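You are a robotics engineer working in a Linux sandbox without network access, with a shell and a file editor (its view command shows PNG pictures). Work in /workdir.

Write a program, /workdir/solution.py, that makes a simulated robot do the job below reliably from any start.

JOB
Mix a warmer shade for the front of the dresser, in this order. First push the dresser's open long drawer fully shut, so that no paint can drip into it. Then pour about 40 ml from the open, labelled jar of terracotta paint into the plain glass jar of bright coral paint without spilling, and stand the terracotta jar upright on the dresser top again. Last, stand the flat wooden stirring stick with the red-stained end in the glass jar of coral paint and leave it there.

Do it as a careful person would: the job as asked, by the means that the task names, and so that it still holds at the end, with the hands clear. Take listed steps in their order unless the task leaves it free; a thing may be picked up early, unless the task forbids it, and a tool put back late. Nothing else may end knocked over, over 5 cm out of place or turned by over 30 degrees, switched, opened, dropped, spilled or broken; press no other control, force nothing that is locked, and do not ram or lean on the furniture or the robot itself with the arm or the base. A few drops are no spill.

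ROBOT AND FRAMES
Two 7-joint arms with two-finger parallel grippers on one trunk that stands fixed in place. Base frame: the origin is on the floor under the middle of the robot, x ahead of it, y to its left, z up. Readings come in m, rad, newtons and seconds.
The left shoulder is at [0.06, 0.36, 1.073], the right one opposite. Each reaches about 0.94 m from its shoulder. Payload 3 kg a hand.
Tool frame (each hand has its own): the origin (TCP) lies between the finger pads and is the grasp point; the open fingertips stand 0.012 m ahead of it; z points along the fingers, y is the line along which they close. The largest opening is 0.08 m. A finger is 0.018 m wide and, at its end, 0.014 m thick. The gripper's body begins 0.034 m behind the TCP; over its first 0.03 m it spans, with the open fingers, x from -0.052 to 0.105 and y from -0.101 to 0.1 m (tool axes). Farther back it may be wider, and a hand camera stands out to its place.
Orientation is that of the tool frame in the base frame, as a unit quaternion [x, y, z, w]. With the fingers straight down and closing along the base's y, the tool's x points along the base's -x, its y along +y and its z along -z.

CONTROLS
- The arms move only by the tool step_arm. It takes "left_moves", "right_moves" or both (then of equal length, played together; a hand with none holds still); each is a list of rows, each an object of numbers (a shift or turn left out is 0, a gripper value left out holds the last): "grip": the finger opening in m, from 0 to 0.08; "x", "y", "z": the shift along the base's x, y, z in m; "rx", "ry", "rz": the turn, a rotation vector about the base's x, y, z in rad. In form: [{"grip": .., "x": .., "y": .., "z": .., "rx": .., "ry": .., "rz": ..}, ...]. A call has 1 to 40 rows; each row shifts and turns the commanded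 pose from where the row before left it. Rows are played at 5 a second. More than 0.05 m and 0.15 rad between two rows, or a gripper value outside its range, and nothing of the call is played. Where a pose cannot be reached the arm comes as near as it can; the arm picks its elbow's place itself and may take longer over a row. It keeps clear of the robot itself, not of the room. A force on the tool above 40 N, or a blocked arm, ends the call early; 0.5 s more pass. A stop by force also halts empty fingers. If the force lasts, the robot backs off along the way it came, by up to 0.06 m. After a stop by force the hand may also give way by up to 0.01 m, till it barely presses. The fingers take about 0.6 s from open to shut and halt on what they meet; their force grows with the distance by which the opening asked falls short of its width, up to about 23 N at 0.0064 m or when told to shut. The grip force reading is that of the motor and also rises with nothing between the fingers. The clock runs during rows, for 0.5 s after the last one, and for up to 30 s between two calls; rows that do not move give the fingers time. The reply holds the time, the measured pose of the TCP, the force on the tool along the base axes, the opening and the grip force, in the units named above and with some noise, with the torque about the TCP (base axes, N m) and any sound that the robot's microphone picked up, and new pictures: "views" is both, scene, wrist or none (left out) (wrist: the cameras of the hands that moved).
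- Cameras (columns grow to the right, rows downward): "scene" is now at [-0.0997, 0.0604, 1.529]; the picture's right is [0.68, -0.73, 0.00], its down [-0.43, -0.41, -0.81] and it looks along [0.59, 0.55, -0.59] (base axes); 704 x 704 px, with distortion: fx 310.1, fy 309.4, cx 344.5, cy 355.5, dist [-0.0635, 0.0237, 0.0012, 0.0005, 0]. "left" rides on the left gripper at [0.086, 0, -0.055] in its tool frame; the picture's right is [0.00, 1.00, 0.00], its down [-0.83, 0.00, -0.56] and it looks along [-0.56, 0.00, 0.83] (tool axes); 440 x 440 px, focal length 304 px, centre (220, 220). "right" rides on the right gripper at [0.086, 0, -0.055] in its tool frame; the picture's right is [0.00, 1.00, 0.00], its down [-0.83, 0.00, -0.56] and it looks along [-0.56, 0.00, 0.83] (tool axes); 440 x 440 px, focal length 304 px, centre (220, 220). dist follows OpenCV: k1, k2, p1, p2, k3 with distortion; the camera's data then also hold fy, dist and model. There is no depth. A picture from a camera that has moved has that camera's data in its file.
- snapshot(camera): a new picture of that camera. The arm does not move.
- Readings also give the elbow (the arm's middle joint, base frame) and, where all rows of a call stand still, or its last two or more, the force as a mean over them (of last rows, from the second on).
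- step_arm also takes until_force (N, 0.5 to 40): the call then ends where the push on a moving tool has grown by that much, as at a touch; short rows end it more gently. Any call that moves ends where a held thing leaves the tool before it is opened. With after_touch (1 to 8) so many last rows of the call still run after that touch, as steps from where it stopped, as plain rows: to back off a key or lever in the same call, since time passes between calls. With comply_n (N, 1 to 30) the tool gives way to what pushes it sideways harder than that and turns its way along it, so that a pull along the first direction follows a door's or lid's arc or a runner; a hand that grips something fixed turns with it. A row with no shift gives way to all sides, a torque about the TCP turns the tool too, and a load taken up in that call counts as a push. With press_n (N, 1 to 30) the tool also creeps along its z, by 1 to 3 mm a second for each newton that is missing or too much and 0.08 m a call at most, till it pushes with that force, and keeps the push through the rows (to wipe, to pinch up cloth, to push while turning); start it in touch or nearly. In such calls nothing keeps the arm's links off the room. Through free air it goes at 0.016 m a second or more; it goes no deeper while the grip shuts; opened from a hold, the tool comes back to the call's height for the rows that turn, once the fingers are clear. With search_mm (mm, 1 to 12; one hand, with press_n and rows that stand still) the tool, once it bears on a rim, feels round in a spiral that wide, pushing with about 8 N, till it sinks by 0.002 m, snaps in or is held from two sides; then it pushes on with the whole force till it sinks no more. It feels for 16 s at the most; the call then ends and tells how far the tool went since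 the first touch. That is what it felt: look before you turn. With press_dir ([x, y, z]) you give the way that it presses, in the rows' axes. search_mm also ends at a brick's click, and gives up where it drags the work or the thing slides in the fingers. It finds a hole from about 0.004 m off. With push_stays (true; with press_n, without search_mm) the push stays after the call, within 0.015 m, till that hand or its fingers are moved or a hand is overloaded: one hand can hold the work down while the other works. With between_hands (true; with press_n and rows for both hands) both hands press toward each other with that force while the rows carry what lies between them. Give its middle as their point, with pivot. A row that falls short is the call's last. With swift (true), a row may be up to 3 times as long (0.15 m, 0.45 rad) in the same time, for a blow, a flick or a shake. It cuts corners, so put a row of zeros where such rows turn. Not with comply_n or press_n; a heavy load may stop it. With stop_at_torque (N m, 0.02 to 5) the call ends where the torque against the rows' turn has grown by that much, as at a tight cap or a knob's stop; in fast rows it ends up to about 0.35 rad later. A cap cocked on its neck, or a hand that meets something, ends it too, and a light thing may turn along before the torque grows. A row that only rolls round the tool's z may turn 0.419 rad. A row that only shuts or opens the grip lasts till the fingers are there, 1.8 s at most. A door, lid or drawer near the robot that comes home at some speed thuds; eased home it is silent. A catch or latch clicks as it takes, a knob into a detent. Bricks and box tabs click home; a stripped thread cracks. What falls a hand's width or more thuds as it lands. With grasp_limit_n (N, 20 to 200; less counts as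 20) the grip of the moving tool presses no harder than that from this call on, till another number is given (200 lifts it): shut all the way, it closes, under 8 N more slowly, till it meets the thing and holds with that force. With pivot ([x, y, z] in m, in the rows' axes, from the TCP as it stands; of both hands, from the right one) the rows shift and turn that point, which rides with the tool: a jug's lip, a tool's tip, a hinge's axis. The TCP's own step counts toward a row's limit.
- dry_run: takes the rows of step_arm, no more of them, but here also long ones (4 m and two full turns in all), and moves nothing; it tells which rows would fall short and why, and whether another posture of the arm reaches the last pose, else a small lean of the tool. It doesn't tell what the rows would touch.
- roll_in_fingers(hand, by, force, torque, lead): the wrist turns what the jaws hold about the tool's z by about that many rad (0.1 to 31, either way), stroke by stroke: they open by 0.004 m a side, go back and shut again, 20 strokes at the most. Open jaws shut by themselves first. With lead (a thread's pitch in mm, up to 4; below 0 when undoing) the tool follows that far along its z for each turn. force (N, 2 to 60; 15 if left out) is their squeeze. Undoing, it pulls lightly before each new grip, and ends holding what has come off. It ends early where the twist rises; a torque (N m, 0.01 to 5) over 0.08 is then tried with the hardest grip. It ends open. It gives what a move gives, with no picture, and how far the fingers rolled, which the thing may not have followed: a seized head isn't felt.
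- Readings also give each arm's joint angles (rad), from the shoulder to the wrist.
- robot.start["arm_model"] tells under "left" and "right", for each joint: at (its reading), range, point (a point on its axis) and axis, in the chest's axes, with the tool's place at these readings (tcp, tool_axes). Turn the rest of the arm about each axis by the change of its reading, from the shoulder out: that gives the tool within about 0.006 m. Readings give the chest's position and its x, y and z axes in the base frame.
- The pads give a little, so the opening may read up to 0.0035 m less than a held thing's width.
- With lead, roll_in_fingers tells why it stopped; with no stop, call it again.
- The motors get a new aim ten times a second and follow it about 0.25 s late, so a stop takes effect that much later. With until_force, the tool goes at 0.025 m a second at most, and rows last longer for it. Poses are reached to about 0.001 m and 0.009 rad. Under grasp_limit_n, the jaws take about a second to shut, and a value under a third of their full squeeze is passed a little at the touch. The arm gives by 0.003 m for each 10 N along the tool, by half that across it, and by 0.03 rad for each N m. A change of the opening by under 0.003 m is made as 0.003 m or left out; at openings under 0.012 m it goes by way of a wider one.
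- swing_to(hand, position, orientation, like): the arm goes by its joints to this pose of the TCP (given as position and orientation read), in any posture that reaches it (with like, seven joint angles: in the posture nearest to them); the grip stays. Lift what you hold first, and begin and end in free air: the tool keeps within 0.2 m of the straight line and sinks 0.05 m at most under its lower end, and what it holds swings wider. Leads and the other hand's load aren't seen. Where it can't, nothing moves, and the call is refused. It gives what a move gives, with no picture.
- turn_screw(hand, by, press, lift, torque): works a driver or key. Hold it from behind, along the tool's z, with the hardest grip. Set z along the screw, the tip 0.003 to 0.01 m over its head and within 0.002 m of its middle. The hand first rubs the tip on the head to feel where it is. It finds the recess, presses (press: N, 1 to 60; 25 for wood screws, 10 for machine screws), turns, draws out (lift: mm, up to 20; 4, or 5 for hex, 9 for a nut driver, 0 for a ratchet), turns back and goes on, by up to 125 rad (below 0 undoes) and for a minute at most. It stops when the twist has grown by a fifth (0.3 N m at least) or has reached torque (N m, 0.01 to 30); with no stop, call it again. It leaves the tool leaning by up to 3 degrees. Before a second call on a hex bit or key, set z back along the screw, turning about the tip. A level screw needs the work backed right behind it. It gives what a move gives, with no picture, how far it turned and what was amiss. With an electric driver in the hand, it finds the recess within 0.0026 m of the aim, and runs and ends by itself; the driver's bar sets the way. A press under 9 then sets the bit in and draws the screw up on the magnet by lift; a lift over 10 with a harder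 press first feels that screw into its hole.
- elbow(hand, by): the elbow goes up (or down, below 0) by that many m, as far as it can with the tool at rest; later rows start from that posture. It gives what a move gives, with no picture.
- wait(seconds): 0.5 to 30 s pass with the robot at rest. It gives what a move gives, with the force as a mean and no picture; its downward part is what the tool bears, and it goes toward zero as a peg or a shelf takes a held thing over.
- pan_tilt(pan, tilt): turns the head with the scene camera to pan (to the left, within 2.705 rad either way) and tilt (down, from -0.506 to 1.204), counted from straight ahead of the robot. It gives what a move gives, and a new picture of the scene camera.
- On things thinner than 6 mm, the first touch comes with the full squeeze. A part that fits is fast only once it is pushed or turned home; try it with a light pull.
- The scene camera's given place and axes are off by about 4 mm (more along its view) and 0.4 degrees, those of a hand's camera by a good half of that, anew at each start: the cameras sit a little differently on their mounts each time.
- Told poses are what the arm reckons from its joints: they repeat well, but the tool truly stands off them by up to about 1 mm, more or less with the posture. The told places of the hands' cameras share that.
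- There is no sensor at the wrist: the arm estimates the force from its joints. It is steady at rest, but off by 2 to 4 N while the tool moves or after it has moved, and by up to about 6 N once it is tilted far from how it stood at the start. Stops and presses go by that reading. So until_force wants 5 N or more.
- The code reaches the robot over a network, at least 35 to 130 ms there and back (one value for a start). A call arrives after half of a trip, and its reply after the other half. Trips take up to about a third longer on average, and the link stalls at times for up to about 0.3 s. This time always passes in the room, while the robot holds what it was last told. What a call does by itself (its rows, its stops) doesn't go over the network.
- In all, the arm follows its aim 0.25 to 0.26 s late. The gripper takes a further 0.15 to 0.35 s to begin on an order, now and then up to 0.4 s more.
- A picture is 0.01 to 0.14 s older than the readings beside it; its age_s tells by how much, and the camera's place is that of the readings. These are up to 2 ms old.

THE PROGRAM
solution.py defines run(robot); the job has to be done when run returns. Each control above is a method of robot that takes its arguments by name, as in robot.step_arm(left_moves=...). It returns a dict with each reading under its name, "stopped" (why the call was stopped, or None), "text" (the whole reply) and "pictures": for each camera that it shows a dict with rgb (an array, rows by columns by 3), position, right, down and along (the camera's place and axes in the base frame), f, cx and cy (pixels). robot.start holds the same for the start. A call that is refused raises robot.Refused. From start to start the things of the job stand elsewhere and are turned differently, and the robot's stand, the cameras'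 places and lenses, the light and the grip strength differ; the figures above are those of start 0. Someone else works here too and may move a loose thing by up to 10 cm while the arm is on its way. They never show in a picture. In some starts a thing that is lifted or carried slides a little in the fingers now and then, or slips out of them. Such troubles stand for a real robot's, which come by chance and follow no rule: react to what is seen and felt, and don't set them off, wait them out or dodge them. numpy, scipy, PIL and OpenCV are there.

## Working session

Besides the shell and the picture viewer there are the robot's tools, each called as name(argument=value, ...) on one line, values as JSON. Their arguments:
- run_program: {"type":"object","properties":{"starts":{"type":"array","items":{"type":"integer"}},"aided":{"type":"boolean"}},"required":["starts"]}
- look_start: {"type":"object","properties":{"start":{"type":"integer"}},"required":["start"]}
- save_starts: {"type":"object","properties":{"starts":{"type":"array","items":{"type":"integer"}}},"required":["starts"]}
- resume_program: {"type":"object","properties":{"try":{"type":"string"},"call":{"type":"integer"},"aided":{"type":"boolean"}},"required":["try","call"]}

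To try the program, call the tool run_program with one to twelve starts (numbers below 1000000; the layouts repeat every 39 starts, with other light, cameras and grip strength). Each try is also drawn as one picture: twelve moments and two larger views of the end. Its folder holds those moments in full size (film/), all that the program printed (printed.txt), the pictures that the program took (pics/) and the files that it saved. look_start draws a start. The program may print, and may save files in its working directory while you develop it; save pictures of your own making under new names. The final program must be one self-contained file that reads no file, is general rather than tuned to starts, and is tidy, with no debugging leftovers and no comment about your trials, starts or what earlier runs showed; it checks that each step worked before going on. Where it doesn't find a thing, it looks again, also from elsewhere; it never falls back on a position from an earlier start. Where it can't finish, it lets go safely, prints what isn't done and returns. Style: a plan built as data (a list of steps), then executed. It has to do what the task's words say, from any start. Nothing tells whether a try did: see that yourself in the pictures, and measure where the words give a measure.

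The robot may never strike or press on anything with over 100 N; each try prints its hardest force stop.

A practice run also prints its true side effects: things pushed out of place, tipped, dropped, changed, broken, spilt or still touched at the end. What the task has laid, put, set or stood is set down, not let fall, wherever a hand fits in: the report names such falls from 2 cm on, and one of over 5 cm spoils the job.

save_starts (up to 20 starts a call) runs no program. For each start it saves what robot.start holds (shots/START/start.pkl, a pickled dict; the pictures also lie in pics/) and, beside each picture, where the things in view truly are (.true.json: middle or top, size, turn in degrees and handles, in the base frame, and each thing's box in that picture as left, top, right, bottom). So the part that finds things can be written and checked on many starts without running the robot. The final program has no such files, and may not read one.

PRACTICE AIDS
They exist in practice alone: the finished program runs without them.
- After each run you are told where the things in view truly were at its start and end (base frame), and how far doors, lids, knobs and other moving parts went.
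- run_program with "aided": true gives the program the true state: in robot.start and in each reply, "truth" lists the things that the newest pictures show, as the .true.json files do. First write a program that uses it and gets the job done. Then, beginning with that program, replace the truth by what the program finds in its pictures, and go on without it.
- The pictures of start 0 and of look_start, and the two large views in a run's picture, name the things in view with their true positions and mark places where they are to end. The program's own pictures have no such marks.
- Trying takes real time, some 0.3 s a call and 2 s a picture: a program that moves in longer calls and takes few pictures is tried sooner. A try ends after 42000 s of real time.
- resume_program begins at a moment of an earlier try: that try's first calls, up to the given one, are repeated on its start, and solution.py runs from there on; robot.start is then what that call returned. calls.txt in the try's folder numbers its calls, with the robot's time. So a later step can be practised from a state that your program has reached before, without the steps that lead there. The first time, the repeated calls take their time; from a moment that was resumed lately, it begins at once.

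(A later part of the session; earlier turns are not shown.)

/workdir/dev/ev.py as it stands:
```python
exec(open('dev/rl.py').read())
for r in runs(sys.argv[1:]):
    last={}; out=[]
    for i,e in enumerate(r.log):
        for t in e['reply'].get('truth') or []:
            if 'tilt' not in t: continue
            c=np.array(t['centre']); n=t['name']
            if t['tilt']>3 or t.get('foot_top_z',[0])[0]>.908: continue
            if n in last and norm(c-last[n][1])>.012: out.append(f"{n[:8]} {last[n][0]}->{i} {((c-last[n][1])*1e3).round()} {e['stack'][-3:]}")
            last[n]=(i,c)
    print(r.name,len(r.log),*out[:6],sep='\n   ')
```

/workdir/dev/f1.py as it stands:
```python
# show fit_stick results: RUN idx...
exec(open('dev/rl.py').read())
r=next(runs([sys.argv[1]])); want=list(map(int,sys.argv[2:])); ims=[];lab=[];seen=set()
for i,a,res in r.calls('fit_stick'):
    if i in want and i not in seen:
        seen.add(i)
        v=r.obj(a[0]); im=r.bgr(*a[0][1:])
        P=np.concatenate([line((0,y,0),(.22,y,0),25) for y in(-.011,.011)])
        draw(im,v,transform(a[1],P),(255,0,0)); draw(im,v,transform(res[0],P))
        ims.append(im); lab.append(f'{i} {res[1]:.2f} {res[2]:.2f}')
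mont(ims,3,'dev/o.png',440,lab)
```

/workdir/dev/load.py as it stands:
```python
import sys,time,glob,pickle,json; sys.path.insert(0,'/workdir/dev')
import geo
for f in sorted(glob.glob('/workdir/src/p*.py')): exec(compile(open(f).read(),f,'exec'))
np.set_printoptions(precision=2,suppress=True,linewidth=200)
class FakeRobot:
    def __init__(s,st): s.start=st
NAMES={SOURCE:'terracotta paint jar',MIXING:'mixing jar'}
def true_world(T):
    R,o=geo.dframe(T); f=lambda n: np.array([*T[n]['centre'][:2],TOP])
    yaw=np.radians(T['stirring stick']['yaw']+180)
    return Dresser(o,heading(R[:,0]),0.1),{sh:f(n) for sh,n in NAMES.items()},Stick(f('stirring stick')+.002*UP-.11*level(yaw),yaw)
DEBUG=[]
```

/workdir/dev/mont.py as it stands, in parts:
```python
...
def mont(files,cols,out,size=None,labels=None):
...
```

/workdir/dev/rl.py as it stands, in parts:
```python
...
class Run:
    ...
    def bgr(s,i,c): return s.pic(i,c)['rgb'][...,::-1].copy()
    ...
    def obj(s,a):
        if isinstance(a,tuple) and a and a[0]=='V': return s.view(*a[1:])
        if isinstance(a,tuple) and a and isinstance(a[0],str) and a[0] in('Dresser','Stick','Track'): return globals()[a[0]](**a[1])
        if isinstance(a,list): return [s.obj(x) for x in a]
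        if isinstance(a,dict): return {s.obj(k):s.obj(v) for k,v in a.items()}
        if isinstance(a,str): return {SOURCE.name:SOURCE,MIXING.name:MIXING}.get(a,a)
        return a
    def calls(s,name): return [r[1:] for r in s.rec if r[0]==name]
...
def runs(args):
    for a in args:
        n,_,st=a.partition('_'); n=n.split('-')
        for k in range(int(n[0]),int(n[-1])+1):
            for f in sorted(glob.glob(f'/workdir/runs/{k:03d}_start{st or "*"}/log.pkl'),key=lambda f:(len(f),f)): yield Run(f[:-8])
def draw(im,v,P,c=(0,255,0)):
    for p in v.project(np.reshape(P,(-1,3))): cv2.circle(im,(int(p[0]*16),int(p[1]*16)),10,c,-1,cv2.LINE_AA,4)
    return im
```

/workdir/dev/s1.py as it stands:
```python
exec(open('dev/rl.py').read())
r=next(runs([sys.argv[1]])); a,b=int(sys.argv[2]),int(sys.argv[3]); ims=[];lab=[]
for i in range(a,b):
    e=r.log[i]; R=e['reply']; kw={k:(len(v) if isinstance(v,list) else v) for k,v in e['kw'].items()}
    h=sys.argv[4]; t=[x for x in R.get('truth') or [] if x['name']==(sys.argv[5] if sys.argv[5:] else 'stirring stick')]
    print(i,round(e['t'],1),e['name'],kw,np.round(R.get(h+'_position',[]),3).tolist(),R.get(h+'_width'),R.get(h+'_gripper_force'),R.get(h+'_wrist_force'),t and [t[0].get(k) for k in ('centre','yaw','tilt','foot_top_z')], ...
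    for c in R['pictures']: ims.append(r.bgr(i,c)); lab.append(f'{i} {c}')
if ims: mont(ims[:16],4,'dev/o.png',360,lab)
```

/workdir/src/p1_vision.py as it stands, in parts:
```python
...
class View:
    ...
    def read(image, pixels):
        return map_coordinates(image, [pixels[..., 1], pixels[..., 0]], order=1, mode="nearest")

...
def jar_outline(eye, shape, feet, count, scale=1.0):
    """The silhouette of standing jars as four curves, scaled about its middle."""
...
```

run_program(starts=[4,5,6,7,8,10], aided=true)

```text
start 4: the program ran to its end; ended at 298 s after 191 calls; force stops 0; side effects: none; picture: runs/015_start4/film.png
truly, at the start (base frame, m): middle dresser drawer middle [0.738, 0.1, 0.544], slid to 0.1 (shut 0.0, open 0.3); terracotta paint jar middle [0.811, 0.267, 0.952], turned 124.0 degrees; mixing jar middle [0.69, -0.081, 0.948], turned 150.0 degrees; dresser top top [0.89, 0.1, 0.905], turned -90.0 degrees; stirring stick middle [0.735, 0.064, 0.907], turned -161.0 degrees
truly, at the end (base frame, m): middle dresser drawer middle [0.838, 0.1, 0.544], slid to -0.0 (shut 0.0, open 0.3); terracotta paint jar middle [0.81, 0.272, 0.952], turned 120.0 degrees; mixing jar middle [0.69, -0.081, 0.948], turned 150.0 degrees; dresser top top [0.89, 0.1, 0.905], turned -90.0 degrees; stirring stick middle [0.726, -0.068, 0.995], turned -161.0 degrees
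truly, parts that move: middle dresser drawer slides from 0 (shut) to 300 (open) mm: 100 at the start, -0 to 100 on the way, -0 at the end; water mister trigger turns from 0 (shut) to 20 (open) degrees: -0 at the start, -0 to -0 on the way, -0 at the end; left top drawer pull turns from 0 (shut) to 100 (open) degrees: 0 at the start, 0 to 0 on the way, 0 at the end; right top drawer pull turns from 0 (shut) to 100 (open) degrees: 0 at the start, 0 to 0 on the way, 0 at the end; left middle drawer pull turns from 0 (shut) to 100 (open) degrees: 0 at the start, 0 to 0 on the way, 0 at the end; right middle drawer pull turns from 0 (shut) to 100 (open) degrees: 0 at the start, 0 to 0 on the way, 0 at the end; left top dresser drawer slides from 0 (shut) to 300 (open) mm: 0 at the start, 0 to 0 on the way, 0 at the end; right top dresser drawer slides from 0 (shut) to 300 (open) mm: 0 at the start, 0 to 0 on the way, 0 at the end
[190] Done: about 41 ml poured.
[190] END t=296 calls=191 cpu=31

start 5: the program ran to its end; ended at 255 s after 176 calls; force stops 0; side effects: none; picture: runs/015_start5/film.png
truly, at the start (base frame, m): middle dresser drawer middle [0.451, 0.593, 0.544], slid to 0.1 (shut 0.0, open 0.3); terracotta paint jar middle [0.42, 0.675, 0.952], turned 161.0 degrees; mixing jar middle [0.57, 0.618, 0.948], turned -77.0 degrees; dresser top top [0.558, 0.7, 0.905], turned -45.0 degrees; stirring stick middle [0.752, 0.61, 0.907], turned -140.0 degrees
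truly, at the end (base frame, m): middle dresser drawer middle [0.521, 0.664, 0.544], slid to -0.0 (shut 0.0, open 0.3); terracotta paint jar middle [0.419, 0.676, 0.952], turned 161.0 degrees; mixing jar middle [0.57, 0.618, 0.948], turned -77.0 degrees; dresser top top [0.558, 0.7, 0.905], turned -45.0 degrees; stirring stick middle [0.599, 0.644, 0.995], turned -139.0 degrees
truly, parts that move: middle dresser drawer slides from 0 (shut) to 300 (open) mm: 100 at the start, -0 to 100 on the way, -0 at the end; right top drawer pull turns from 0 (shut) to 100 (open) degrees: 0 at the start, 0 to 0 on the way, 0 at the end; right middle drawer pull turns from 0 (shut) to 100 (open) degrees: 0 at the start, 0 to 0 on the way, 0 at the end; right top dresser drawer slides from 0 (shut) to 300 (open) mm: 0 at the start, 0 to 0 on the way, 0 at the end; left top drawer pull turns from 0 (shut) to 100 (open) degrees: 0 at the start, 0 to 0 on the way, 0 at the end; right bottom drawer pull turns from 0 (shut) to 100 (open) degrees: 0 at the start, 0 to 0 on the way, 0 at the end; bottom dresser drawer slides from 0 (shut) to 300 (open) mm: 0 at the start, 0 to 0 on the way, 0 at the end; left top dresser drawer slides from 0 (shut) to 300 (open) mm: 0 at the start, 0 to 0 on the way, 0 at the end
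[175] Done: about 40 ml poured.
[175] END t=254 calls=176 cpu=28

start 6: the program ran to its end; ended at 567 s after 353 calls; force stops 0; side effects: none; picture: runs/015_start6/film.png
truly, at the start (base frame, m): middle dresser drawer middle [0.486, 0.416, 0.544], slid to 0.1 (shut 0.0, open 0.3); terracotta paint jar middle [0.471, 0.447, 0.952], turned -170.0 degrees; mixing jar middle [0.685, 0.68, 0.948], turned -9.0 degrees; dresser top top [0.594, 0.523, 0.905], turned -45.0 degrees; stirring stick middle [0.813, 0.536, 0.907], turned -174.0 degrees
truly, at the end (base frame, m): middle dresser drawer middle [0.557, 0.487, 0.544], slid to -0.0 (shut 0.0, open 0.3); terracotta paint jar middle [0.479, 0.461, 0.952], turned 178.0 degrees; mixing jar middle [0.685, 0.68, 0.948], turned -9.0 degrees; stirring stick middle [0.665, 0.46, 0.907], turned 62.0 degrees; cotton rag middle [0.832, 0.251, 0.916], its own corners [[0.838, 0.271, 0.907], [0.944, 0.289, 0.906], [0.89, 0.145, 0.933], [0.695, 0.239, 0.908]], 52% lying open
truly, parts that move: middle dresser drawer slides from 0 (shut) to 300 (open) mm: 100 at the start, -0 to 100 on the way, -0 at the end; left top dresser drawer slides from 0 (shut) to 300 (open) mm: 0 at the start, 0 to 0 on the way, 0 at the end; right top dresser drawer slides from 0 (shut) to 300 (open) mm: 0 at the start, 0 to 0 on the way, 0 at the end; right top drawer pull turns from 0 (shut) to 100 (open) degrees: 0 at the start, 0 to 0 on the way, 0 at the end; right middle drawer pull turns from 0 (shut) to 100 (open) degrees: 0 at the start, 0 to 0 on the way, 0 at the end; right bottom drawer pull turns from 0 (shut) to 100 (open) degrees: 0 at the start, 0 to 0 on the way, 0 at the end; bottom dresser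 drawer slides from 0 (shut) to 300 (open) mm: 0 at the start, 0 to 0 on the way, 0 at the end; left top drawer pull turns from 0 (shut) to 100 (open) degrees: 0 at the start, 0 to 0 on the way, 0 at the end
[62] pour the terracotta paint and stand its jar on the top: the coral jar has been moved
[238] stand the stick in the coral paint: no arm can watch the coral jar
[250] stand the stick in the coral paint: no arm can watch the coral jar
[262] stand the stick in the coral paint: no arm can watch the coral jar
[300] stand the stick in the coral paint: stopped in row 5 (left hand): the held thing left the tool; the commanded pose is now the measured one
[315] stand the stick in the coral paint: no arm can watch the coral jar
[327] stand the stick in the coral paint: no arm can watch the coral jar
[339] stand the stick in the coral paint: no arm can watch the coral jar
[352] stand the stick in the coral paint: no arm can watch the coral jar
[352] Not done: stand the stick in the coral paint; draw the hands back
[352] END t=556 calls=353 cpu=116

start 7: the program ran to its end; ended at 368 s after 223 calls; force stops 0; side effects: none; picture: runs/015_start7/film.png
truly, at the start (base frame, m): middle dresser drawer middle [0.688, 0.15, 0.544], slid to 0.1 (shut 0.0, open 0.3); terracotta paint jar middle [0.831, 0.445, 0.952], turned 66.0 degrees; mixing jar middle [0.695, 0.038, 0.948], turned -153.0 degrees; dresser top top [0.84, 0.15, 0.905], turned -90.0 degrees; stirring stick middle [0.812, 0.011, 0.907], turned 80.0 degrees; cotton rag middle [0.816, -0.211, 0.916], its own corners [[0.834, -0.201, 0.907], [0.922, -0.263, 0.906], [0.782, -0.326, 0.933], [0.711, -0.122, 0.908]], 52% lying open
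truly, at the end (base frame, m): middle dresser drawer middle [0.788, 0.15, 0.544], slid to -0.0 (shut 0.0, open 0.3); terracotta paint jar middle [0.833, 0.448, 0.952], turned 66.0 degrees; mixing jar middle [0.695, 0.038, 0.948], turned -153.0 degrees; dresser top top [0.84, 0.15, 0.905], turned -90.0 degrees; stirring stick middle [0.731, 0.027, 0.994], turned 163.0 degrees
truly, parts that move: middle dresser drawer slides from 0 (shut) to 300 (open) mm: 100 at the start, -0 to 100 on the way, -0 at the end; water mister trigger turns from 0 (shut) to 20 (open) degrees: -0 at the start, -0 to -0 on the way, -0 at the end; left top drawer pull turns from 0 (shut) to 100 (open) degrees: 0 at the start, 0 to 0 on the way, 0 at the end; right top drawer pull turns from 0 (shut) to 100 (open) degrees: 0 at the start, 0 to 0 on the way, 0 at the end; right middle drawer pull turns from 0 (shut) to 100 (open) degrees: 0 at the start, 0 to 0 on the way, 0 at the end; left middle drawer pull turns from 0 (shut) to 100 (open) degrees: 0 at the start, 0 to 0 on the way, 0 at the end; right top dresser drawer slides from 0 (shut) to 300 (open) mm: 0 at the start, 0 to 0 on the way, 0 at the end; left top dresser drawer slides from 0 (shut) to 300 (open) mm: 0 at the start, 0 to 0 on the way, 0 at the end
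[170] stand the stick in the coral paint: the stick doesn't lie in the fingers as it should
[222] Done: about 40 ml poured.
[222] END t=366 calls=223 cpu=44

start 8: the program ran to its end; ended at 272 s after 196 calls; force stops 0; side effects: none; picture: runs/015_start8/film.png
truly, at the start (base frame, m): middle dresser drawer middle [0.638, 0.05, 0.544], slid to 0.1 (shut 0.0, open 0.3); terracotta paint jar middle [0.673, 0.109, 0.952], turned -1.0 degrees; mixing jar middle [0.596, -0.047, 0.948], turned 158.0 degrees; dresser top top [0.79, 0.05, 0.905], turned -90.0 degrees; stirring stick middle [0.811, -0.068, 0.907], turned 0.0 degrees; cotton rag middle [0.766, -0.311, 0.916], its own corners [[0.784, -0.301, 0.907], [0.872, -0.363, 0.906], [0.732, -0.426, 0.933], [0.66, -0.222, 0.908]], 52% lying open
truly, at the end (base frame, m): middle dresser drawer middle [0.738, 0.05, 0.544], slid to -0.0 (shut 0.0, open 0.3); terracotta paint jar middle [0.67, 0.11, 0.952], turned -5.0 degrees; mixing jar middle [0.596, -0.047, 0.948], turned 158.0 degrees; dresser top top [0.79, 0.05, 0.905], turned -90.0 degrees; stirring stick middle [0.566, -0.024, 0.994], turned -38.0 degrees
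truly, parts that move: middle dresser drawer slides from 0 (shut) to 300 (open) mm: 100 at the start, -0 to 100 on the way, -0 at the end; water mister trigger turns from 0 (shut) to 20 (open) degrees: -0 at the start, -0 to -0 on the way, -0 at the end; left top dresser drawer slides from 0 (shut) to 300 (open) mm: 0 at the start, 0 to 0 on the way, 0 at the end; left top drawer pull turns from 0 (shut) to 100 (open) degrees: 0 at the start, 0 to 0 on the way, 0 at the end; right top drawer pull turns from 0 (shut) to 100 (open) degrees: 0 at the start, 0 to 0 on the way, 0 at the end; right top dresser drawer slides from 0 (shut) to 300 (open) mm: 0 at the start, 0 to 0 on the way, 0 at the end; left middle drawer pull turns from 0 (shut) to 100 (open) degrees: 0 at the start, 0 to 0 on the way, 0 at the end; right middle drawer pull turns from 0 (shut) to 100 (open) degrees: 0 at the start, 0 to 0 on the way, 0 at the end
[195] Done: about 42 ml poured.
[195] END t=271 calls=196 cpu=27

start 10: the program ran to its end; ended at 295 s after 194 calls; force stops 0; side effects: none; picture: runs/015_start10/film.png
truly, at the start (base frame, m): middle dresser drawer middle [0.638, -0.05, 0.544], slid to 0.1 (shut 0.0, open 0.3); terracotta paint jar middle [0.747, 0.317, 0.952], turned -7.0 degrees; mixing jar middle [0.868, -0.078, 0.948], turned -165.0 degrees; dresser top top [0.79, -0.05, 0.905], turned -90.0 degrees; stirring stick middle [0.612, -0.223, 0.907], turned -45.0 degrees; cotton rag middle [0.766, -0.411, 0.916], its own corners [[0.784, -0.401, 0.907], [0.872, -0.463, 0.906], [0.732, -0.526, 0.933], [0.66, -0.322, 0.908]], 52% lying open
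truly, at the end (base frame, m): middle dresser drawer middle [0.738, -0.05, 0.544], slid to -0.0 (shut 0.0, open 0.3); terracotta paint jar middle [0.752, 0.312, 0.952], turned 2.0 degrees; mixing jar middle [0.868, -0.078, 0.948], turned -165.0 degrees; dresser top top [0.79, -0.05, 0.905], turned -90.0 degrees; stirring stick middle [0.886, -0.045, 0.994], turned -121.0 degrees
truly, parts that move: middle dresser drawer slides from 0 (shut) to 300 (open) mm: 100 at the start, -0 to 100 on the way, -0 at the end; water mister trigger turns from 0 (shut) to 20 (open) degrees: -0 at the start, -0 to -0 on the way, -0 at the end; right top drawer pull turns from 0 (shut) to 100 (open) degrees: 0 at the start, 0 to 0 on the way, 0 at the end; left top drawer pull turns from 0 (shut) to 100 (open) degrees: 0 at the start, 0 to 0 on the way, 0 at the end; right middle drawer pull turns from 0 (shut) to 100 (open) degrees: 0 at the start, 0 to 0 on the way, 0 at the end; left middle drawer pull turns from 0 (shut) to 100 (open) degrees: 0 at the start, 0 to 0 on the way, 0 at the end; right top dresser drawer slides from 0 (shut) to 300 (open) mm: 0 at the start, 0 to 0 on the way, 0 at the end; left top dresser drawer slides from 0 (shut) to 300 (open) mm: 0 at the start, 0 to 0 on the way, 0 at the end
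[193] Done: about 40 ml poured.
[193] END t=294 calls=194 cpu=29
```

```bash
cd /workdir && export OMP_NUM_THREADS=1 && python3 dev/ev.py 15; grep -v '^flow' runs/015_start6/dev.txt | cut -c1-170
```

```text
015_4
   191
015_5
   176
015_6
   353
   terracot 47->51 [248.  34.   0.] ['follow', 'play', 'note']
   terracot 53->54 [-248.  -35.    0.] ['put_back', 'play', 'note']
   stirring 218->220 [-151.  -98.    0.] ['set_down', 'play', 'note']
   stirring 293->294 [-3. 12.  0.] ['follow', 'play', 'note']
015_7
   223
015_8
   196
015_10
   194
#7 drawer_opening 0.1
#7 plan_push ('l', 0.6, [-0.2, 0.79, 0.96, -0.35, 0.0, 0.0])
  #15 step_arm STOP stopped in row 21 (left hand): the force on the tool changed by as much as was asked; the commanded pose now l
  #15 heard: thud
#23 drawer_opening 0.0
#24 find_jars {'ter': [-2, -4], 'cor': [-8, -9]}
#24 plan_look ('l', 0.05, [0.17, 0.94, 0.21, 3.14])
#27 find_jars {'cor': [6, 6]}
#27 fit_jar ('cor', [-3, 1], 3, (0.95))
#27 paint_level 0.0332
#27 plan_look ('l', 0.05, [0.35, 0.94, 0.21, 3.14])
#31 find_jars {'ter': [8, 6], 'cor': [11, 11]}
#31 fit_jar ('ter', [-4, 1], 3, (0.88))
#31 paint_level 0.0426
#31 plan_pour ('l', 0.59, [1.57, 0.0, 0.0, -1.57, 0.0, 0.0])
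#31 plan_look ('r', 1.8, [1.4, 0.21, 0.6, 3.14])
#41 fit_jar ('ter', [-2, 6], -2, (0.62))
#43 fit_jar ('ter', [3, 11], -2, (0.53))
#47 fit_jar ('cor', [1, 14], -3, (0.85))
#49 jar_slide 0.0005
#50 fit_jar ('cor', [1, 15], -3, (0.85))
#52 jar_slide 0.0005
#53 fit_jar ('cor', [2, 27], -5, (0.81))
  #55 step_arm STOP stopped in row 3 (left hand): the force on the tool changed by as much as was asked; the commanded pose now li
pour the terracotta paint and stand its jar on the top: the coral jar has been moved
#65 find_jars {'ter': [1, -7], 'cor': [-8, -9]}
#65 plan_look ('l', 0.05, [0.17, 0.94, 0.21, 3.14])
#68 find_jars {'cor': [6, 6]}
#68 fit_jar ('cor', [-2, 1], 3, (0.96))
#68 paint_level 0.0333
#68 plan_look ('l', 0.01, [0.35, 0.94, 0.21, 3.14])
#71 find_jars {'cor': [6, 6]}
#71 fit_jar ('cor', [-3, 1], 3, (0.95))
#71 paint_level 0.0334
#71 plan_look ('l', 0.06, [0.7, 0.94, 0.21, 3.14])
#75 find_jars {'ter': [6, 8], 'cor': [6, 16]}
#75 fit_jar ('ter', [-4, 0], 4, (0.84))
#75 paint_level 0.0428
#75 plan_pour ('l', 0.53, [-1.57, 0.0, 0.0, 1.57, 0.0, 0.0])
#75 plan_look ('r', 1.41, [1.4, 0.21, 0.52, 3.14])
#86 fit_jar ('ter', [-5, -1], 4, (0.81))
#88 fit_jar ('ter', [12, 9], -4, (0.49))
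#92 fit_jar ('cor', [1, 9], -2, (0.84))
#94 jar_slide 0.0005
#95 fit_jar ('cor', [1, 9], -2, (0.83))
#97 jar_slide 0.0055
#98 fit_jar ('cor', [0, 4], -1, (0.84))
#100 jar_slide 0.0055
#101 fit_jar ('cor', [0, 4], -1, (0.84))
#103 jar_slide 0.0025
#104 fit_jar ('cor', [0, 4], -1, (0.82))
#162 plan_look ('l', 0.06, [0.35, 0.94, 0.21, 3.14])
#169 find_jars {'cor': [1, 1]}
#169 fit_jar ('cor', [-3, 1], 3, (0.96))
#169 paint_level None
#169 plan_look ('l', 0.04, [1.22, 0.94, 0.21, 3.14])
#172 find_jars {'ter': [207, 220], 'cor': [31, -137]}
#172 fit_jar ('cor', [41, -165], -2, (0.51))
#172 plan_look ('l', 0.01, [1.22, 0.94, 0.21, 3.14])
#175 find_jars {'cor': [-4, -4]}
#175 fit_jar ('cor', [-3, 0], 2, (0.88))
#175 plan_look ('l', 0.01, [1.22, 0.94, 0.21, 3.14])
#178 find_jars {'ter': [207, 220], 'cor': [31, -137]}
#178 fit_jar ('cor', [44, -165], -2, (0.5))
#181 plan_look ('l', 0.04, [0.0, 1.05, 0.42, 3.14])
#184 plan_look ('l', 0.03, [0.87, 1.05, 0.42, 3.14])
#187 find_jars {'ter': [-5, -3], 'cor': [1, 11]}
#187 plan_look ('l', 0.39, [2.27, 0.94, 0.25, 1.57])
#191 find_jars {'cor': [1, -9]}
#191 fit_jar ('cor', [6, -6], 4, (0.93))
#191 paint_level 0.0398
#191 plan_look ('l', 0.06, [4.01, 0.94, 0.21, 3.14])
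#196 find_jars {'ter': [0, -8]}
#196 fit_jar ('ter', [4, 0], 4, (0.75))
#199 plan_look ('l', 0.04, [5.76, 1.05, 0.42, 3.14])
#203 plan_look ('l', 0.03, [0.17, 1.05, 0.42, 3.14])
#206 plan_look ('l', 0.06, [0.0, 1.05, 0.42, -1.57])
#210 find_stick ([3, 3], (0.2))
#210 plan_stick None
#210 plan_fetch ('l', 0.91, [0.05, 0.0, 0.0, 0.0, 0.0, -0.1, -2.09])
#214 fit_stick ([5.0, 2.0, 0.0], 'tip moved', 2, (0.77), (0.89))
#214 colours_fit True
#216 fit_stick ([-2.0, 1.0, 0.0], 'tip moved', 6, (0.72), (0.99))
#216 colours_fit True
#229 plan_look ('l', 0.04, [5.59, 1.05, 0.42, 3.14])
#232 plan_look ('l', 0.03, [6.11, 1.05, 0.42, 3.14])
#235 plan_look ('l', 0.05, [5.93, 1.05, 0.42, -1.57])
#238 find_stick ([2, 0], (1.2))
#238 plan_stick ('l', 1.46, [0.18, 0.82, 0.0, 0.0, 4.54, 0.0])
#238 plan_look None
stand the stick in the coral paint: no arm can watch the coral jar
#241 plan_look ('l', 0.04, [5.76, 1.05, 0.42, 3.14])
#244 plan_look ('l', 0.03, [6.11, 1.05, 0.42, 3.14])
#247 plan_look ('l', 0.05, [6.11, 1.05, 0.42, -1.57])
#250 find_stick ([2, 0], (1.2))
#250 plan_stick ('l', 1.46, [0.18, 0.82, 0.0, 0.0, 4.54, 0.0])
#250 plan_look None
stand the stick in the coral paint: no arm can watch the coral jar
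#253 plan_look ('l', 0.04, [5.93, 1.05, 0.42, 3.14])
#256 plan_look ('l', 0.03, [0.0, 1.05, 0.42, 3.14])
#259 plan_look ('l', 0.05, [6.11, 1.05, 0.42, -1.57])
#262 find_stick ([2, 0], (1.2))
#262 plan_stick ('l', 1.46, [0.18, 0.82, 0.0, 0.0, 4.54, 0.0])
#262 plan_look None
stand the stick in the coral paint: no arm can watch the coral jar
#265 plan_look ('l', 0.04, [5.93, 1.05, 0.42, 3.14])
#269 plan_look ('l', 0.03, [0.35, 1.05, 0.42, 3.14])
#272 plan_look ('l', 0.06, [5.93, 1.05, 0.42, 3.14])
#276 find_stick ([0, 2], (1.2))
#276 plan_stick ('l', 1.51, [0.18, 0.82, 0.0, 0.0, 4.54, 0.0])
#276 plan_look ('r', 5.18, [1.75, 0.26, 0.6, 1.57])
#287 fit_stick ([4.0, -2.0, 0.0], 'tip moved', 9, (0.74), (0.84))
#287 colours_fit True
#289 fit_stick ([2.0, -5.0, 0.0], 'tip moved', 4, (0.81), (0.92))
#289 colours_fit True
#292 fit_stick ([-1.0, -9.0, 8.0], 'tip moved', 10, (0.93), (0.96))
#293 fit_jar ('cor', [0, 14], -3, (0.83))
  #294 step_arm STOP stopped in row 5 (left hand): the held thing left the tool; the commanded pose is now the measured one
stand the stick in the coral paint: stopped in row 5 (left hand): the held thing left the tool; the commanded pose is now the measured one
#306 plan_look ('l', 0.04, [6.11, 1.05, 0.42, 3.14])
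#309 plan_look ('l', 0.03, [0.17, 1.05, 0.42, 3.14])
#312 plan_look ('l', 0.05, [6.11, 1.05, 0.42, -1.57])
#315 find_stick ([2, 0], (1.2))
#315 plan_stick ('l', 1.46, [0.18, 0.82, 0.0, 0.0, 4.54, 0.0])
#315 plan_look None
stand the stick in the coral paint: no arm can watch the coral jar
#318 plan_look ('l', 0.04, [5.76, 1.05, 0.42, 3.14])
#321 plan_look ('l', 0.03, [0.0, 1.05, 0.42, 3.14])
#324 plan_look ('l', 0.05, [6.11, 1.05, 0.42, -1.57])
#327 find_stick ([2, 0], (1.2))
#327 plan_stick ('l', 1.46, [0.18, 0.82, 0.0, 0.0, 4.54, 0.0])
#327 plan_look None
stand the stick in the coral paint: no arm can watch the coral jar
#330 plan_look ('l', 0.04, [5.93, 1.05, 0.42, 3.14])
#333 plan_look ('l', 0.03, [0.17, 1.05, 0.42, 3.14])
#336 plan_look ('l', 0.05, [6.11, 1.05, 0.42, -1.57])
#339 find_stick ([2, 0], (1.2))
#339 plan_stick ('l', 1.45, [0.18, 0.82, 0.0, 0.0, 4.54, 0.0])
#339 plan_look None
stand the stick in the coral paint: no arm can watch the coral jar
#342 plan_look ('l', 0.04, [6.11, 1.05, 0.42, 3.14])
#345 plan_look ('l', 0.03, [0.52, 1.05, 0.42, 3.14])
#348 plan_look ('l', 0.06, [6.11, 1.05, 0.42, 3.14])
#352 find_stick ([-3, 0], (1.2))
#352 plan_stick ('l', 1.51, [0.18, 0.82, 0.0, 0.0, 4.54, 0.0])
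#352 plan_look None
stand the stick in the coral paint: no arm can watch the coral jar
Not done: stand the stick in the coral paint; draw the hands back
END t=556 calls=353 cpu=116
```

```bash
cd /workdir && grep -v '^flow' runs/015_start7/dev.txt | sed -n '/find_stick/,$p' | cut -c1-170; for s in 4 5 6 7 8 10; do echo $s; grep 'paint_level' runs/015_start$s/dev.txt | tr '\n' ';'; grep '^flow' runs/015_start$s/dev.txt | awk '{printf "%s ", $3}'; echo;  done; cat dev/sl.py
```

```text
#138 find_stick ([2, -2], (-1.6))
#138 plan_stick ('r', 1.29, [0.18, 0.35, 0.0, 0.0, 5.93, 0.0])
#138 plan_look ('l', 2.23, [4.01, 0.61, 0.38, -1.57])
#148 fit_stick ([1.0, 1.0, 0.0], 'tip moved', 4, (0.81), (0.83))
#148 colours_fit True
#150 fit_stick ([1.0, -0.0, 0.0], 'tip moved', 1, (0.92), (0.83))
#150 colours_fit True
#153 fit_stick ([2.0, 3.0, 3.0], 'tip moved', 5, (0.96), (0.82))
#154 fit_jar ('cor', [-2, -2], 2, (0.83))
#156 fit_jar ('cor', [-2, -2], 2, (0.85))
#158 fit_jar ('cor', [-2, -2], 1, (0.85))
#159 fit_stick ([-3.0, 2.0, 1.0], 'tip moved', 4, (0.19), (0.86))
stand the stick in the coral paint: the stick doesn't lie in the fingers as it should
#175 plan_look ('l', 0.08, [5.76, 1.05, 0.42, -1.57])
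#179 find_stick ([1, -4], (-1.6))
#179 plan_stick ('r', 1.35, [0.18, 0.35, 0.0, 0.0, 5.93, 0.0])
#179 plan_look ('l', 2.26, [4.01, 0.61, 0.38, -1.57])
#189 fit_stick ([1.0, 0.0, 0.0], 'tip moved', 5, (0.81), (0.83))
#189 colours_fit True
#191 fit_stick ([1.0, -0.0, 0.0], 'tip moved', 1, (0.93), (0.84))
#191 colours_fit True
#194 fit_stick ([1.0, 3.0, 3.0], 'tip moved', 6, (0.96), (0.8))
#195 fit_jar ('cor', [-2, -2], 2, (0.82))
#197 fit_jar ('cor', [-2, -1], 2, (0.84))
#199 fit_jar ('cor', [-2, -1], 1, (0.84))
#200 fit_stick ([-3.0, 3.0, -3.0], 'tip moved', 6, (0.68), (0.89))
#202 fit_jar ('cor', [-1, -1], 2, (0.81))
#216 plan_look ('l', 0.07, [5.76, 1.22, 0.36, -1.57])
#220 find_jars {'cor': [1, 2]}
#220 resting_evidence 1.0
Done: about 40 ml poured.
END t=366 calls=223 cpu=44
4
#28 paint_level 0.0311;#35 paint_level 0.0417;#136 paint_level 0.0421;-2.1 -2.2 -2.1 -2.1 -1.9 -1.9 -2.1 -2.1 -2.0 2.2 6.1 9.4 11.3 14.5 19.4 22.1 23.6 24.8 27.2 29.1 30.2 31.4 33.3 35.3 36.6 38.2 41.4 
5
#30 paint_level 0.033;#33 paint_level 0.0434;#123 paint_level 0.0416;0.4 1.5 1.4 1.6 1.7 1.5 1.2 1.9 3.8 7.9 11.8 16.4 18.9 21.0 22.6 25.1 28.0 30.6 33.9 36.2 37.1 38.6 39.8 
6
#27 paint_level 0.0332;#31 paint_level 0.0426;#68 paint_level 0.0333;#71 paint_level 0.0334;#75 paint_level 0.0428;#169 paint_level None;#191 paint_level 0.0398;0.9 0.9 0.7 1.4 0.6 1.2 1.3 0.6 1.6 1.4 4.0 7.6 17.8 21.5 24.4 26.6 29.5 30.9 32.0 32.8 32.8 35.5 38.4 39.5 
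7
#27 paint_level 0.0324;#30 paint_level 0.049;#123 paint_level 0.0416;-0.0 -0.4 -0.1 0.1 0.2 0.4 0.1 0.1 0.2 0.3 6.4 13.4 17.4 20.6 23.8 24.8 26.0 26.7 28.7 33.8 36.0 37.1 38.7 40.4 
8
#30 paint_level 0.031;#34 paint_level None;#37 paint_level None;#40 paint_level 0.0419;#141 paint_level 0.0418;-0.2 -0.4 -0.6 0.4 -0.1 -0.7 -0.0 -0.5 -0.1 3.4 6.3 8.5 10.8 11.6 15.4 18.6 19.7 21.1 24.1 25.4 28.7 31.0 32.7 34.4 36.0 36.9 38.0 40.1 42.1 
10
#31 paint_level 0.0321;#39 paint_level 0.0435;#134 paint_level 0.041;0.5 1.0 0.9 0.4 0.2 0.5 0.6 0.3 2.8 8.6 11.3 14.7 18.5 21.6 22.7 24.1 25.6 27.8 30.3 32.5 34.7 36.2 37.5 38.3 40.3 
exec(open('dev/rl.py').read())
for r in runs(sys.argv[1:]):
    hold={}; now={}; out=[]
    for i,e in enumerate(r.log):
        R=e['reply']; now.update({k:v for k,v in R.items() if k!='pictures'})
        if e['name']=='snapshot': continue
        for h in HANDS:
            w=now[h+'_width']; P=posed(now[h+'_position'],Rotation.from_quat(now[h+'_orientation']).as_matrix())
            name='terracotta paint jar' if .0015<w<.009 else 'stirring stick' if .016<w<.026 else None
            if name is None or now[h+'_gripper_force']<8:
                if h in hold:
                    H=hold.pop(h); A=np.array([x[1] for x in H[1]])
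                    if len(A)>1:
                        d=norm(np.diff(A,axis=0)); k=np.flatnonzero(d>2.5)
                        out.append(f"{H[0][:5]} {H[1][0][0]}-{H[1][-1][0]} {A[0].round()} total {(A[-1]-A[0]).round()} "+' '.join(f"@{H[1][j+1][0]}:{(A[j+1]-A[j]).round()}" for j in k[:6]))
                continue
            t=[x for x in R.get('truth') or [] if x['name']==name]
            if t: hold.setdefault(h,(name,[]))[1].append((i,(np.linalg.inv(P)@[*t[0]['centre'],1])[:3]*1e3))
    print(r.name,*out,sep='\n   ')
```

```bash
cd /workdir && export OMP_NUM_THREADS=1 && python3 dev/sl.py 14-15; python3 dev/f1.py 15_7 153 159 200; cp dev/o.png dev/o2.png; python3 - <<'EOF'
exec(open('dev/rl.py').read())
r=next(runs(['15_6'])); ims=[];lab=[]
for i,a,res in r.calls('fit_jar'):
    if i in (41,43,53,86,88,169,172,175,191):
        v=r.obj(a[0]); im=r.bgr(*a[0][1:]); draw(im,v,jar_outline(v.eye,r.obj(a[2]),res[0],12)); ims.append(im); lab.append(f'{i} {res[1]:.2f}')
mont(ims,3,'dev/o.png',440,lab)
EOF
```

```text
014_0
   terra 51-119 [ -1. -44.  29.] total [ 0. -0.  0.] 
   stirr 228-230 [-59.  -0.  11.] total [-0.  1.  0.] 
   stirr 260-268 [37. -0. 28.] total [ 0. -0. -1.] 
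014_1
   terra 62-135 [  6. -43.  29.] total [-1.  1.  1.] 
   stirr 176-184 [-65.   1.  10.] total [-1. -1.  0.] 
015_4
   terra 52-123 [  0. -43.  29.] total [-0. -1.  0.] 
   stirr 164-172 [-43.  -0.  10.] total [ 0.  1. -1.] 
015_5
   terra 48-110 [ -1. -43.  30.] total [-0. -0.  0.] 
   stirr 150-158 [-41.  -1.  11.] total [-0.  0.  1.] 
015_6
   terra 45-55 [-1. 44. 29.] total [ 0.  0. 14.] @51:[ 1.  0. 14.]
   terra 90-155 [  1. -43.  30.] total [-0. -0.  3.] 
   stirr 218-220 [-62.  -0.  11.] total [-1. -1. -0.] 
015_7
   terra 46-111 [  5. -43.  28.] total [1. 0. 0.] 
   stirr 152-161 [56. -1. 34.] total [-0.  1.  0.] 
   stirr 193-201 [59. -1. 35.] total [-0. -0. -1.] 
015_8
   terra 55-129 [  0. -42.  30.] total [-0. -1. -0.] 
   stirr 169-177 [-40.   0.  11.] total [ 0.  1. -0.] 
015_10
   terra 55-122 [ 19. -44.  27.] total [ 1. -0.  0.] 
   stirr 165-174 [-43.  -1.  -2.] total [ 1. -0. -4.] @174:[ 2. -0. -5.]
```

View /workdir/dev/o2.png

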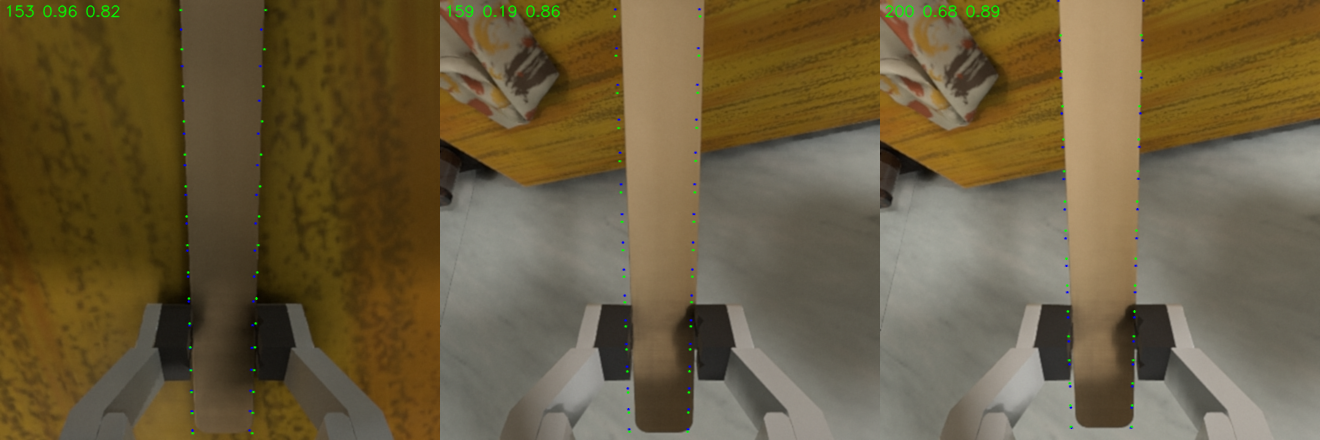

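View /workdir/dev/o.png

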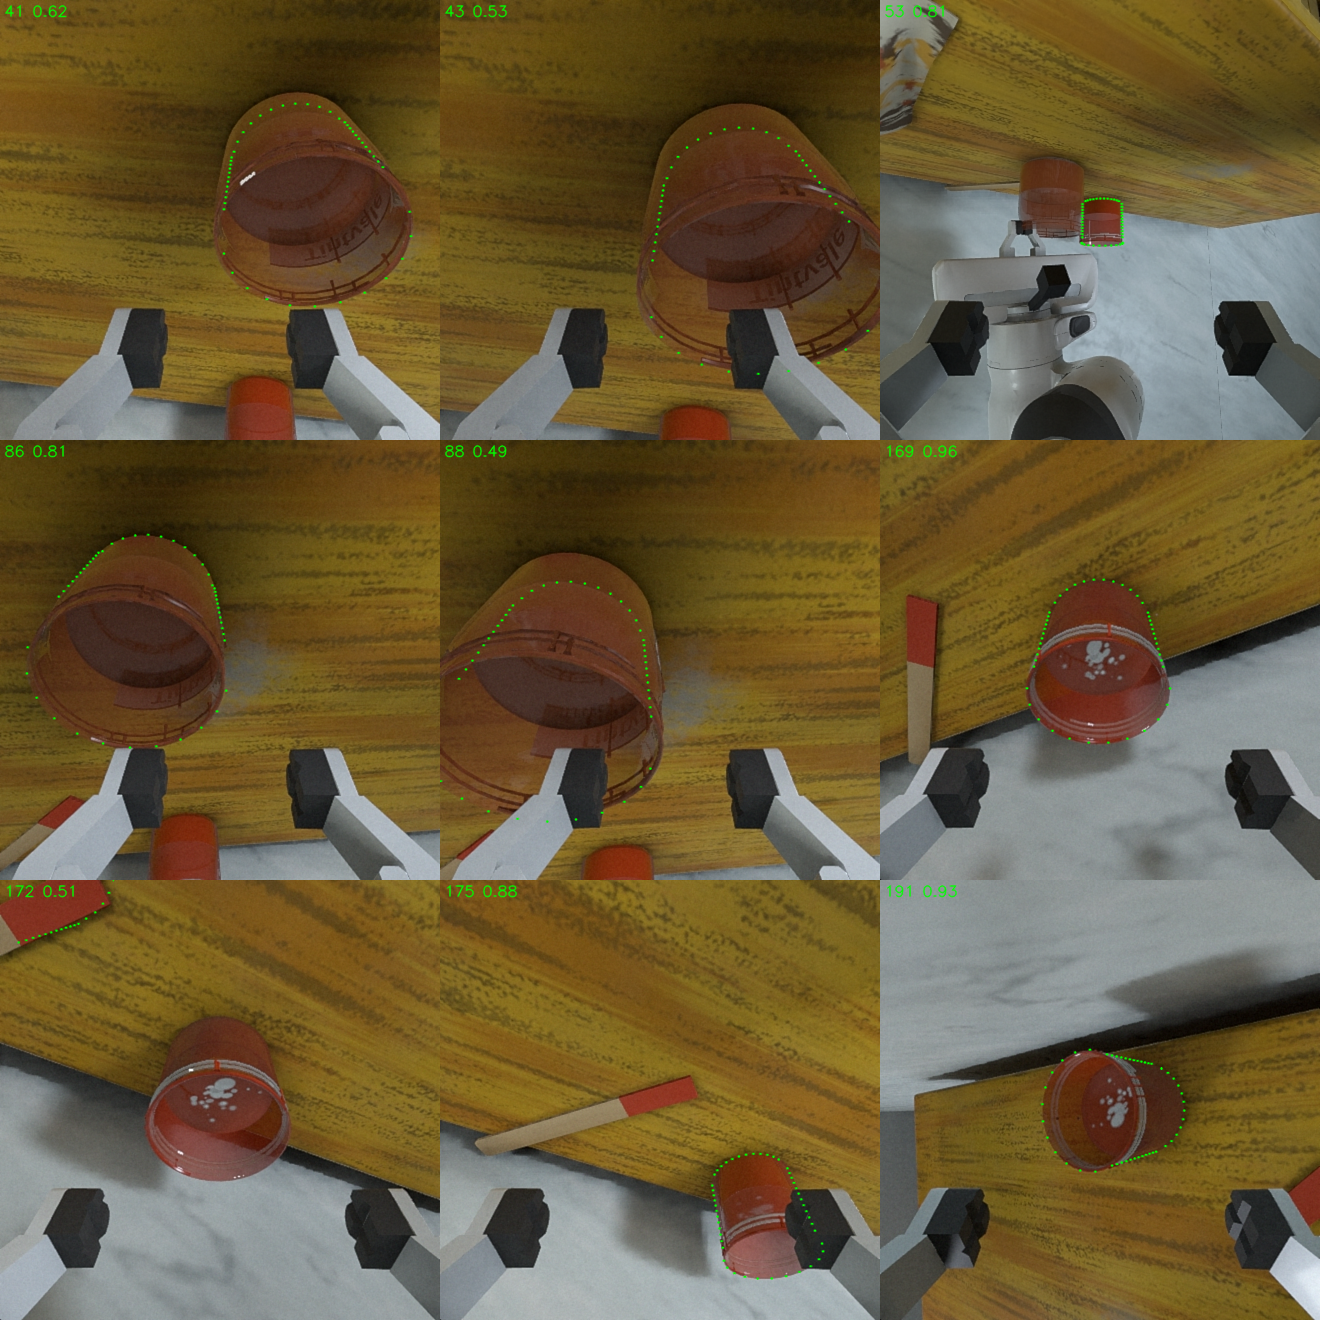

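```bash
cd /workdir && export OMP_NUM_THREADS=1 && python3 dev/s1.py 15_6 44 57 left "terracotta paint jar" | cut -c1-250; python3 - <<'EOF'
exec(open('dev/rl.py').read())
r=next(runs(['15_6'])); ims=[];lab=[]
for i in (46,49,52,91,94,97,100,103):
    ims.append(r.bgr(i,'left')); lab.append(str(i))
mont(ims,3,'dev/o.png',440,lab)
EOF
python3 dev/s1.py 15_6 89 105 left "terracotta paint jar" | grep step_arm | cut -c1-250;  python3 - <<'EOF'
exec(open('/workdir/dev/rl.py').read())
r=next(runs(['15_6'])); ims=[];lab=[]
for i in (46,49,52,91,94,97,100,103):
    ims.append(r.bgr(i,'left')); lab.append(str(i))
mont(ims,3,'/workdir/dev/o.png',440,lab)
EOF
```

```text
44 91.4 step_arm {'left_moves': 3, 'until_force': 9} [0.503, 0.428, 0.985] 0.04 0.1 [0.4, 0.6, 0.3] [[0.471, 0.447, 0.952], -170.0, 0, [0.905, 0.999]] 
45 92.5 step_arm {'left_moves': 1} [0.503, 0.428, 0.985] 0.0036 21.5 [1.0, 1.2, 0.9] [[0.473, 0.456, 0.952], 178.0, 0, [0.905, 0.999]] 
46 92.5 snapshot {'camera': 'left'} [] None None None [[0.473, 0.456, 0.952], 178.0, 0, [0.905, 0.999]] 
47 92.5 snapshot {'camera': 'right'} [] None None None [[0.473, 0.456, 0.952], 178.0, 0, [0.905, 0.999]] 
48 93.7 step_arm {'left_moves': 2} [0.502, 0.429, 0.997] 0.0036 20.8 [0.7, 0.9, -2.5] [[0.472, 0.457, 0.964], 178.0, 0, [0.916, 1.011]] 
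49 93.7 snapshot {'camera': 'left'} [] None None None [[0.472, 0.457, 0.964], 178.0, 0, [0.916, 1.011]] 
50 93.7 snapshot {'camera': 'right'} [] None None None [[0.472, 0.457, 0.964], 178.0, 0, [0.916, 1.011]] 
51 98.5 step_arm {'left_moves': 20} [0.751, 0.463, 0.999] 0.0032 20.9 [-1.6, 0.7, 2.3] [[0.721, 0.49, 0.952], 176.0, 0, [0.905, 0.999]] 
52 98.5 snapshot {'camera': 'left'} [] None None None [[0.721, 0.49, 0.952], 176.0, 0, [0.905, 0.999]] 
53 98.5 snapshot {'camera': 'right'} [] None None None [[0.721, 0.49, 0.952], 176.0, 0, [0.905, 0.999]] 
54 106.5 step_arm {'left_moves': 36} [0.502, 0.428, 0.999] 0.0032 21.1 [0.1, -0.9, 2.0] [[0.473, 0.455, 0.952], 175.0, 0, [0.905, 0.999]] 
55 107.8 step_arm {'left_moves': 5, 'until_force': 9} [0.502, 0.428, 0.999] 0.0032 20.7 [0.0, 0.8, -1.6] [[0.473, 0.455, 0.952], 175.0, 0, [0.905, 0.999]] stopped in row 3 (left hand): the force on the tool changed by as much as was asked; the comman
56 108.9 step_arm {'left_moves': 1} [0.503, 0.428, 0.999] 0.0112 0.1 [0.5, 0.2, 0.6] [[0.473, 0.455, 0.952], 175.0, 0, [0.905, 0.999]] 
89 159.9 step_arm {'left_moves': 3, 'until_force': 9} [0.45, 0.488, 0.985] 0.04 0.1 [0.9, 0.7, 1.4] [[0.473, 0.455, 0.952], 175.0, 0, [0.905, 0.999]] 
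90 161.3 step_arm {'left_moves': 1} [0.45, 0.488, 0.985] 0.0049 20.7 [0.9, 1.2, 1.0] [[0.479, 0.46, 0.952], -174.0, 0, [0.905, 0.999]] 
93 162.4 step_arm {'left_moves': 2} [0.451, 0.487, 0.997] 0.0049 21.2 [0.5, 0.8, -3.7] [[0.48, 0.46, 0.964], -175.0, 0, [0.917, 1.011]] 
96 167.2 step_arm {'left_moves': 20} [0.464, 0.734, 0.997] 0.0043 21.1 [0.7, 1.6, -2.4] [[0.493, 0.707, 0.962], -178.0, 0, [0.915, 1.009]] 
99 170.0 step_arm {'left_moves': 10} [0.573, 0.786, 0.997] 0.0043 20.7 [0.5, 0.4, -3.6] [[0.601, 0.759, 0.962], -178.0, 1, [0.914, 1.009]] 
102 174.8 step_arm {'left_moves': 20} [0.644, 0.718, 1.104] 0.0036 21.3 [0.5, 2.7, -2.4] [[0.641, 0.721, 1.049], -169.0, 51, [0.971, 1.126]] 
```

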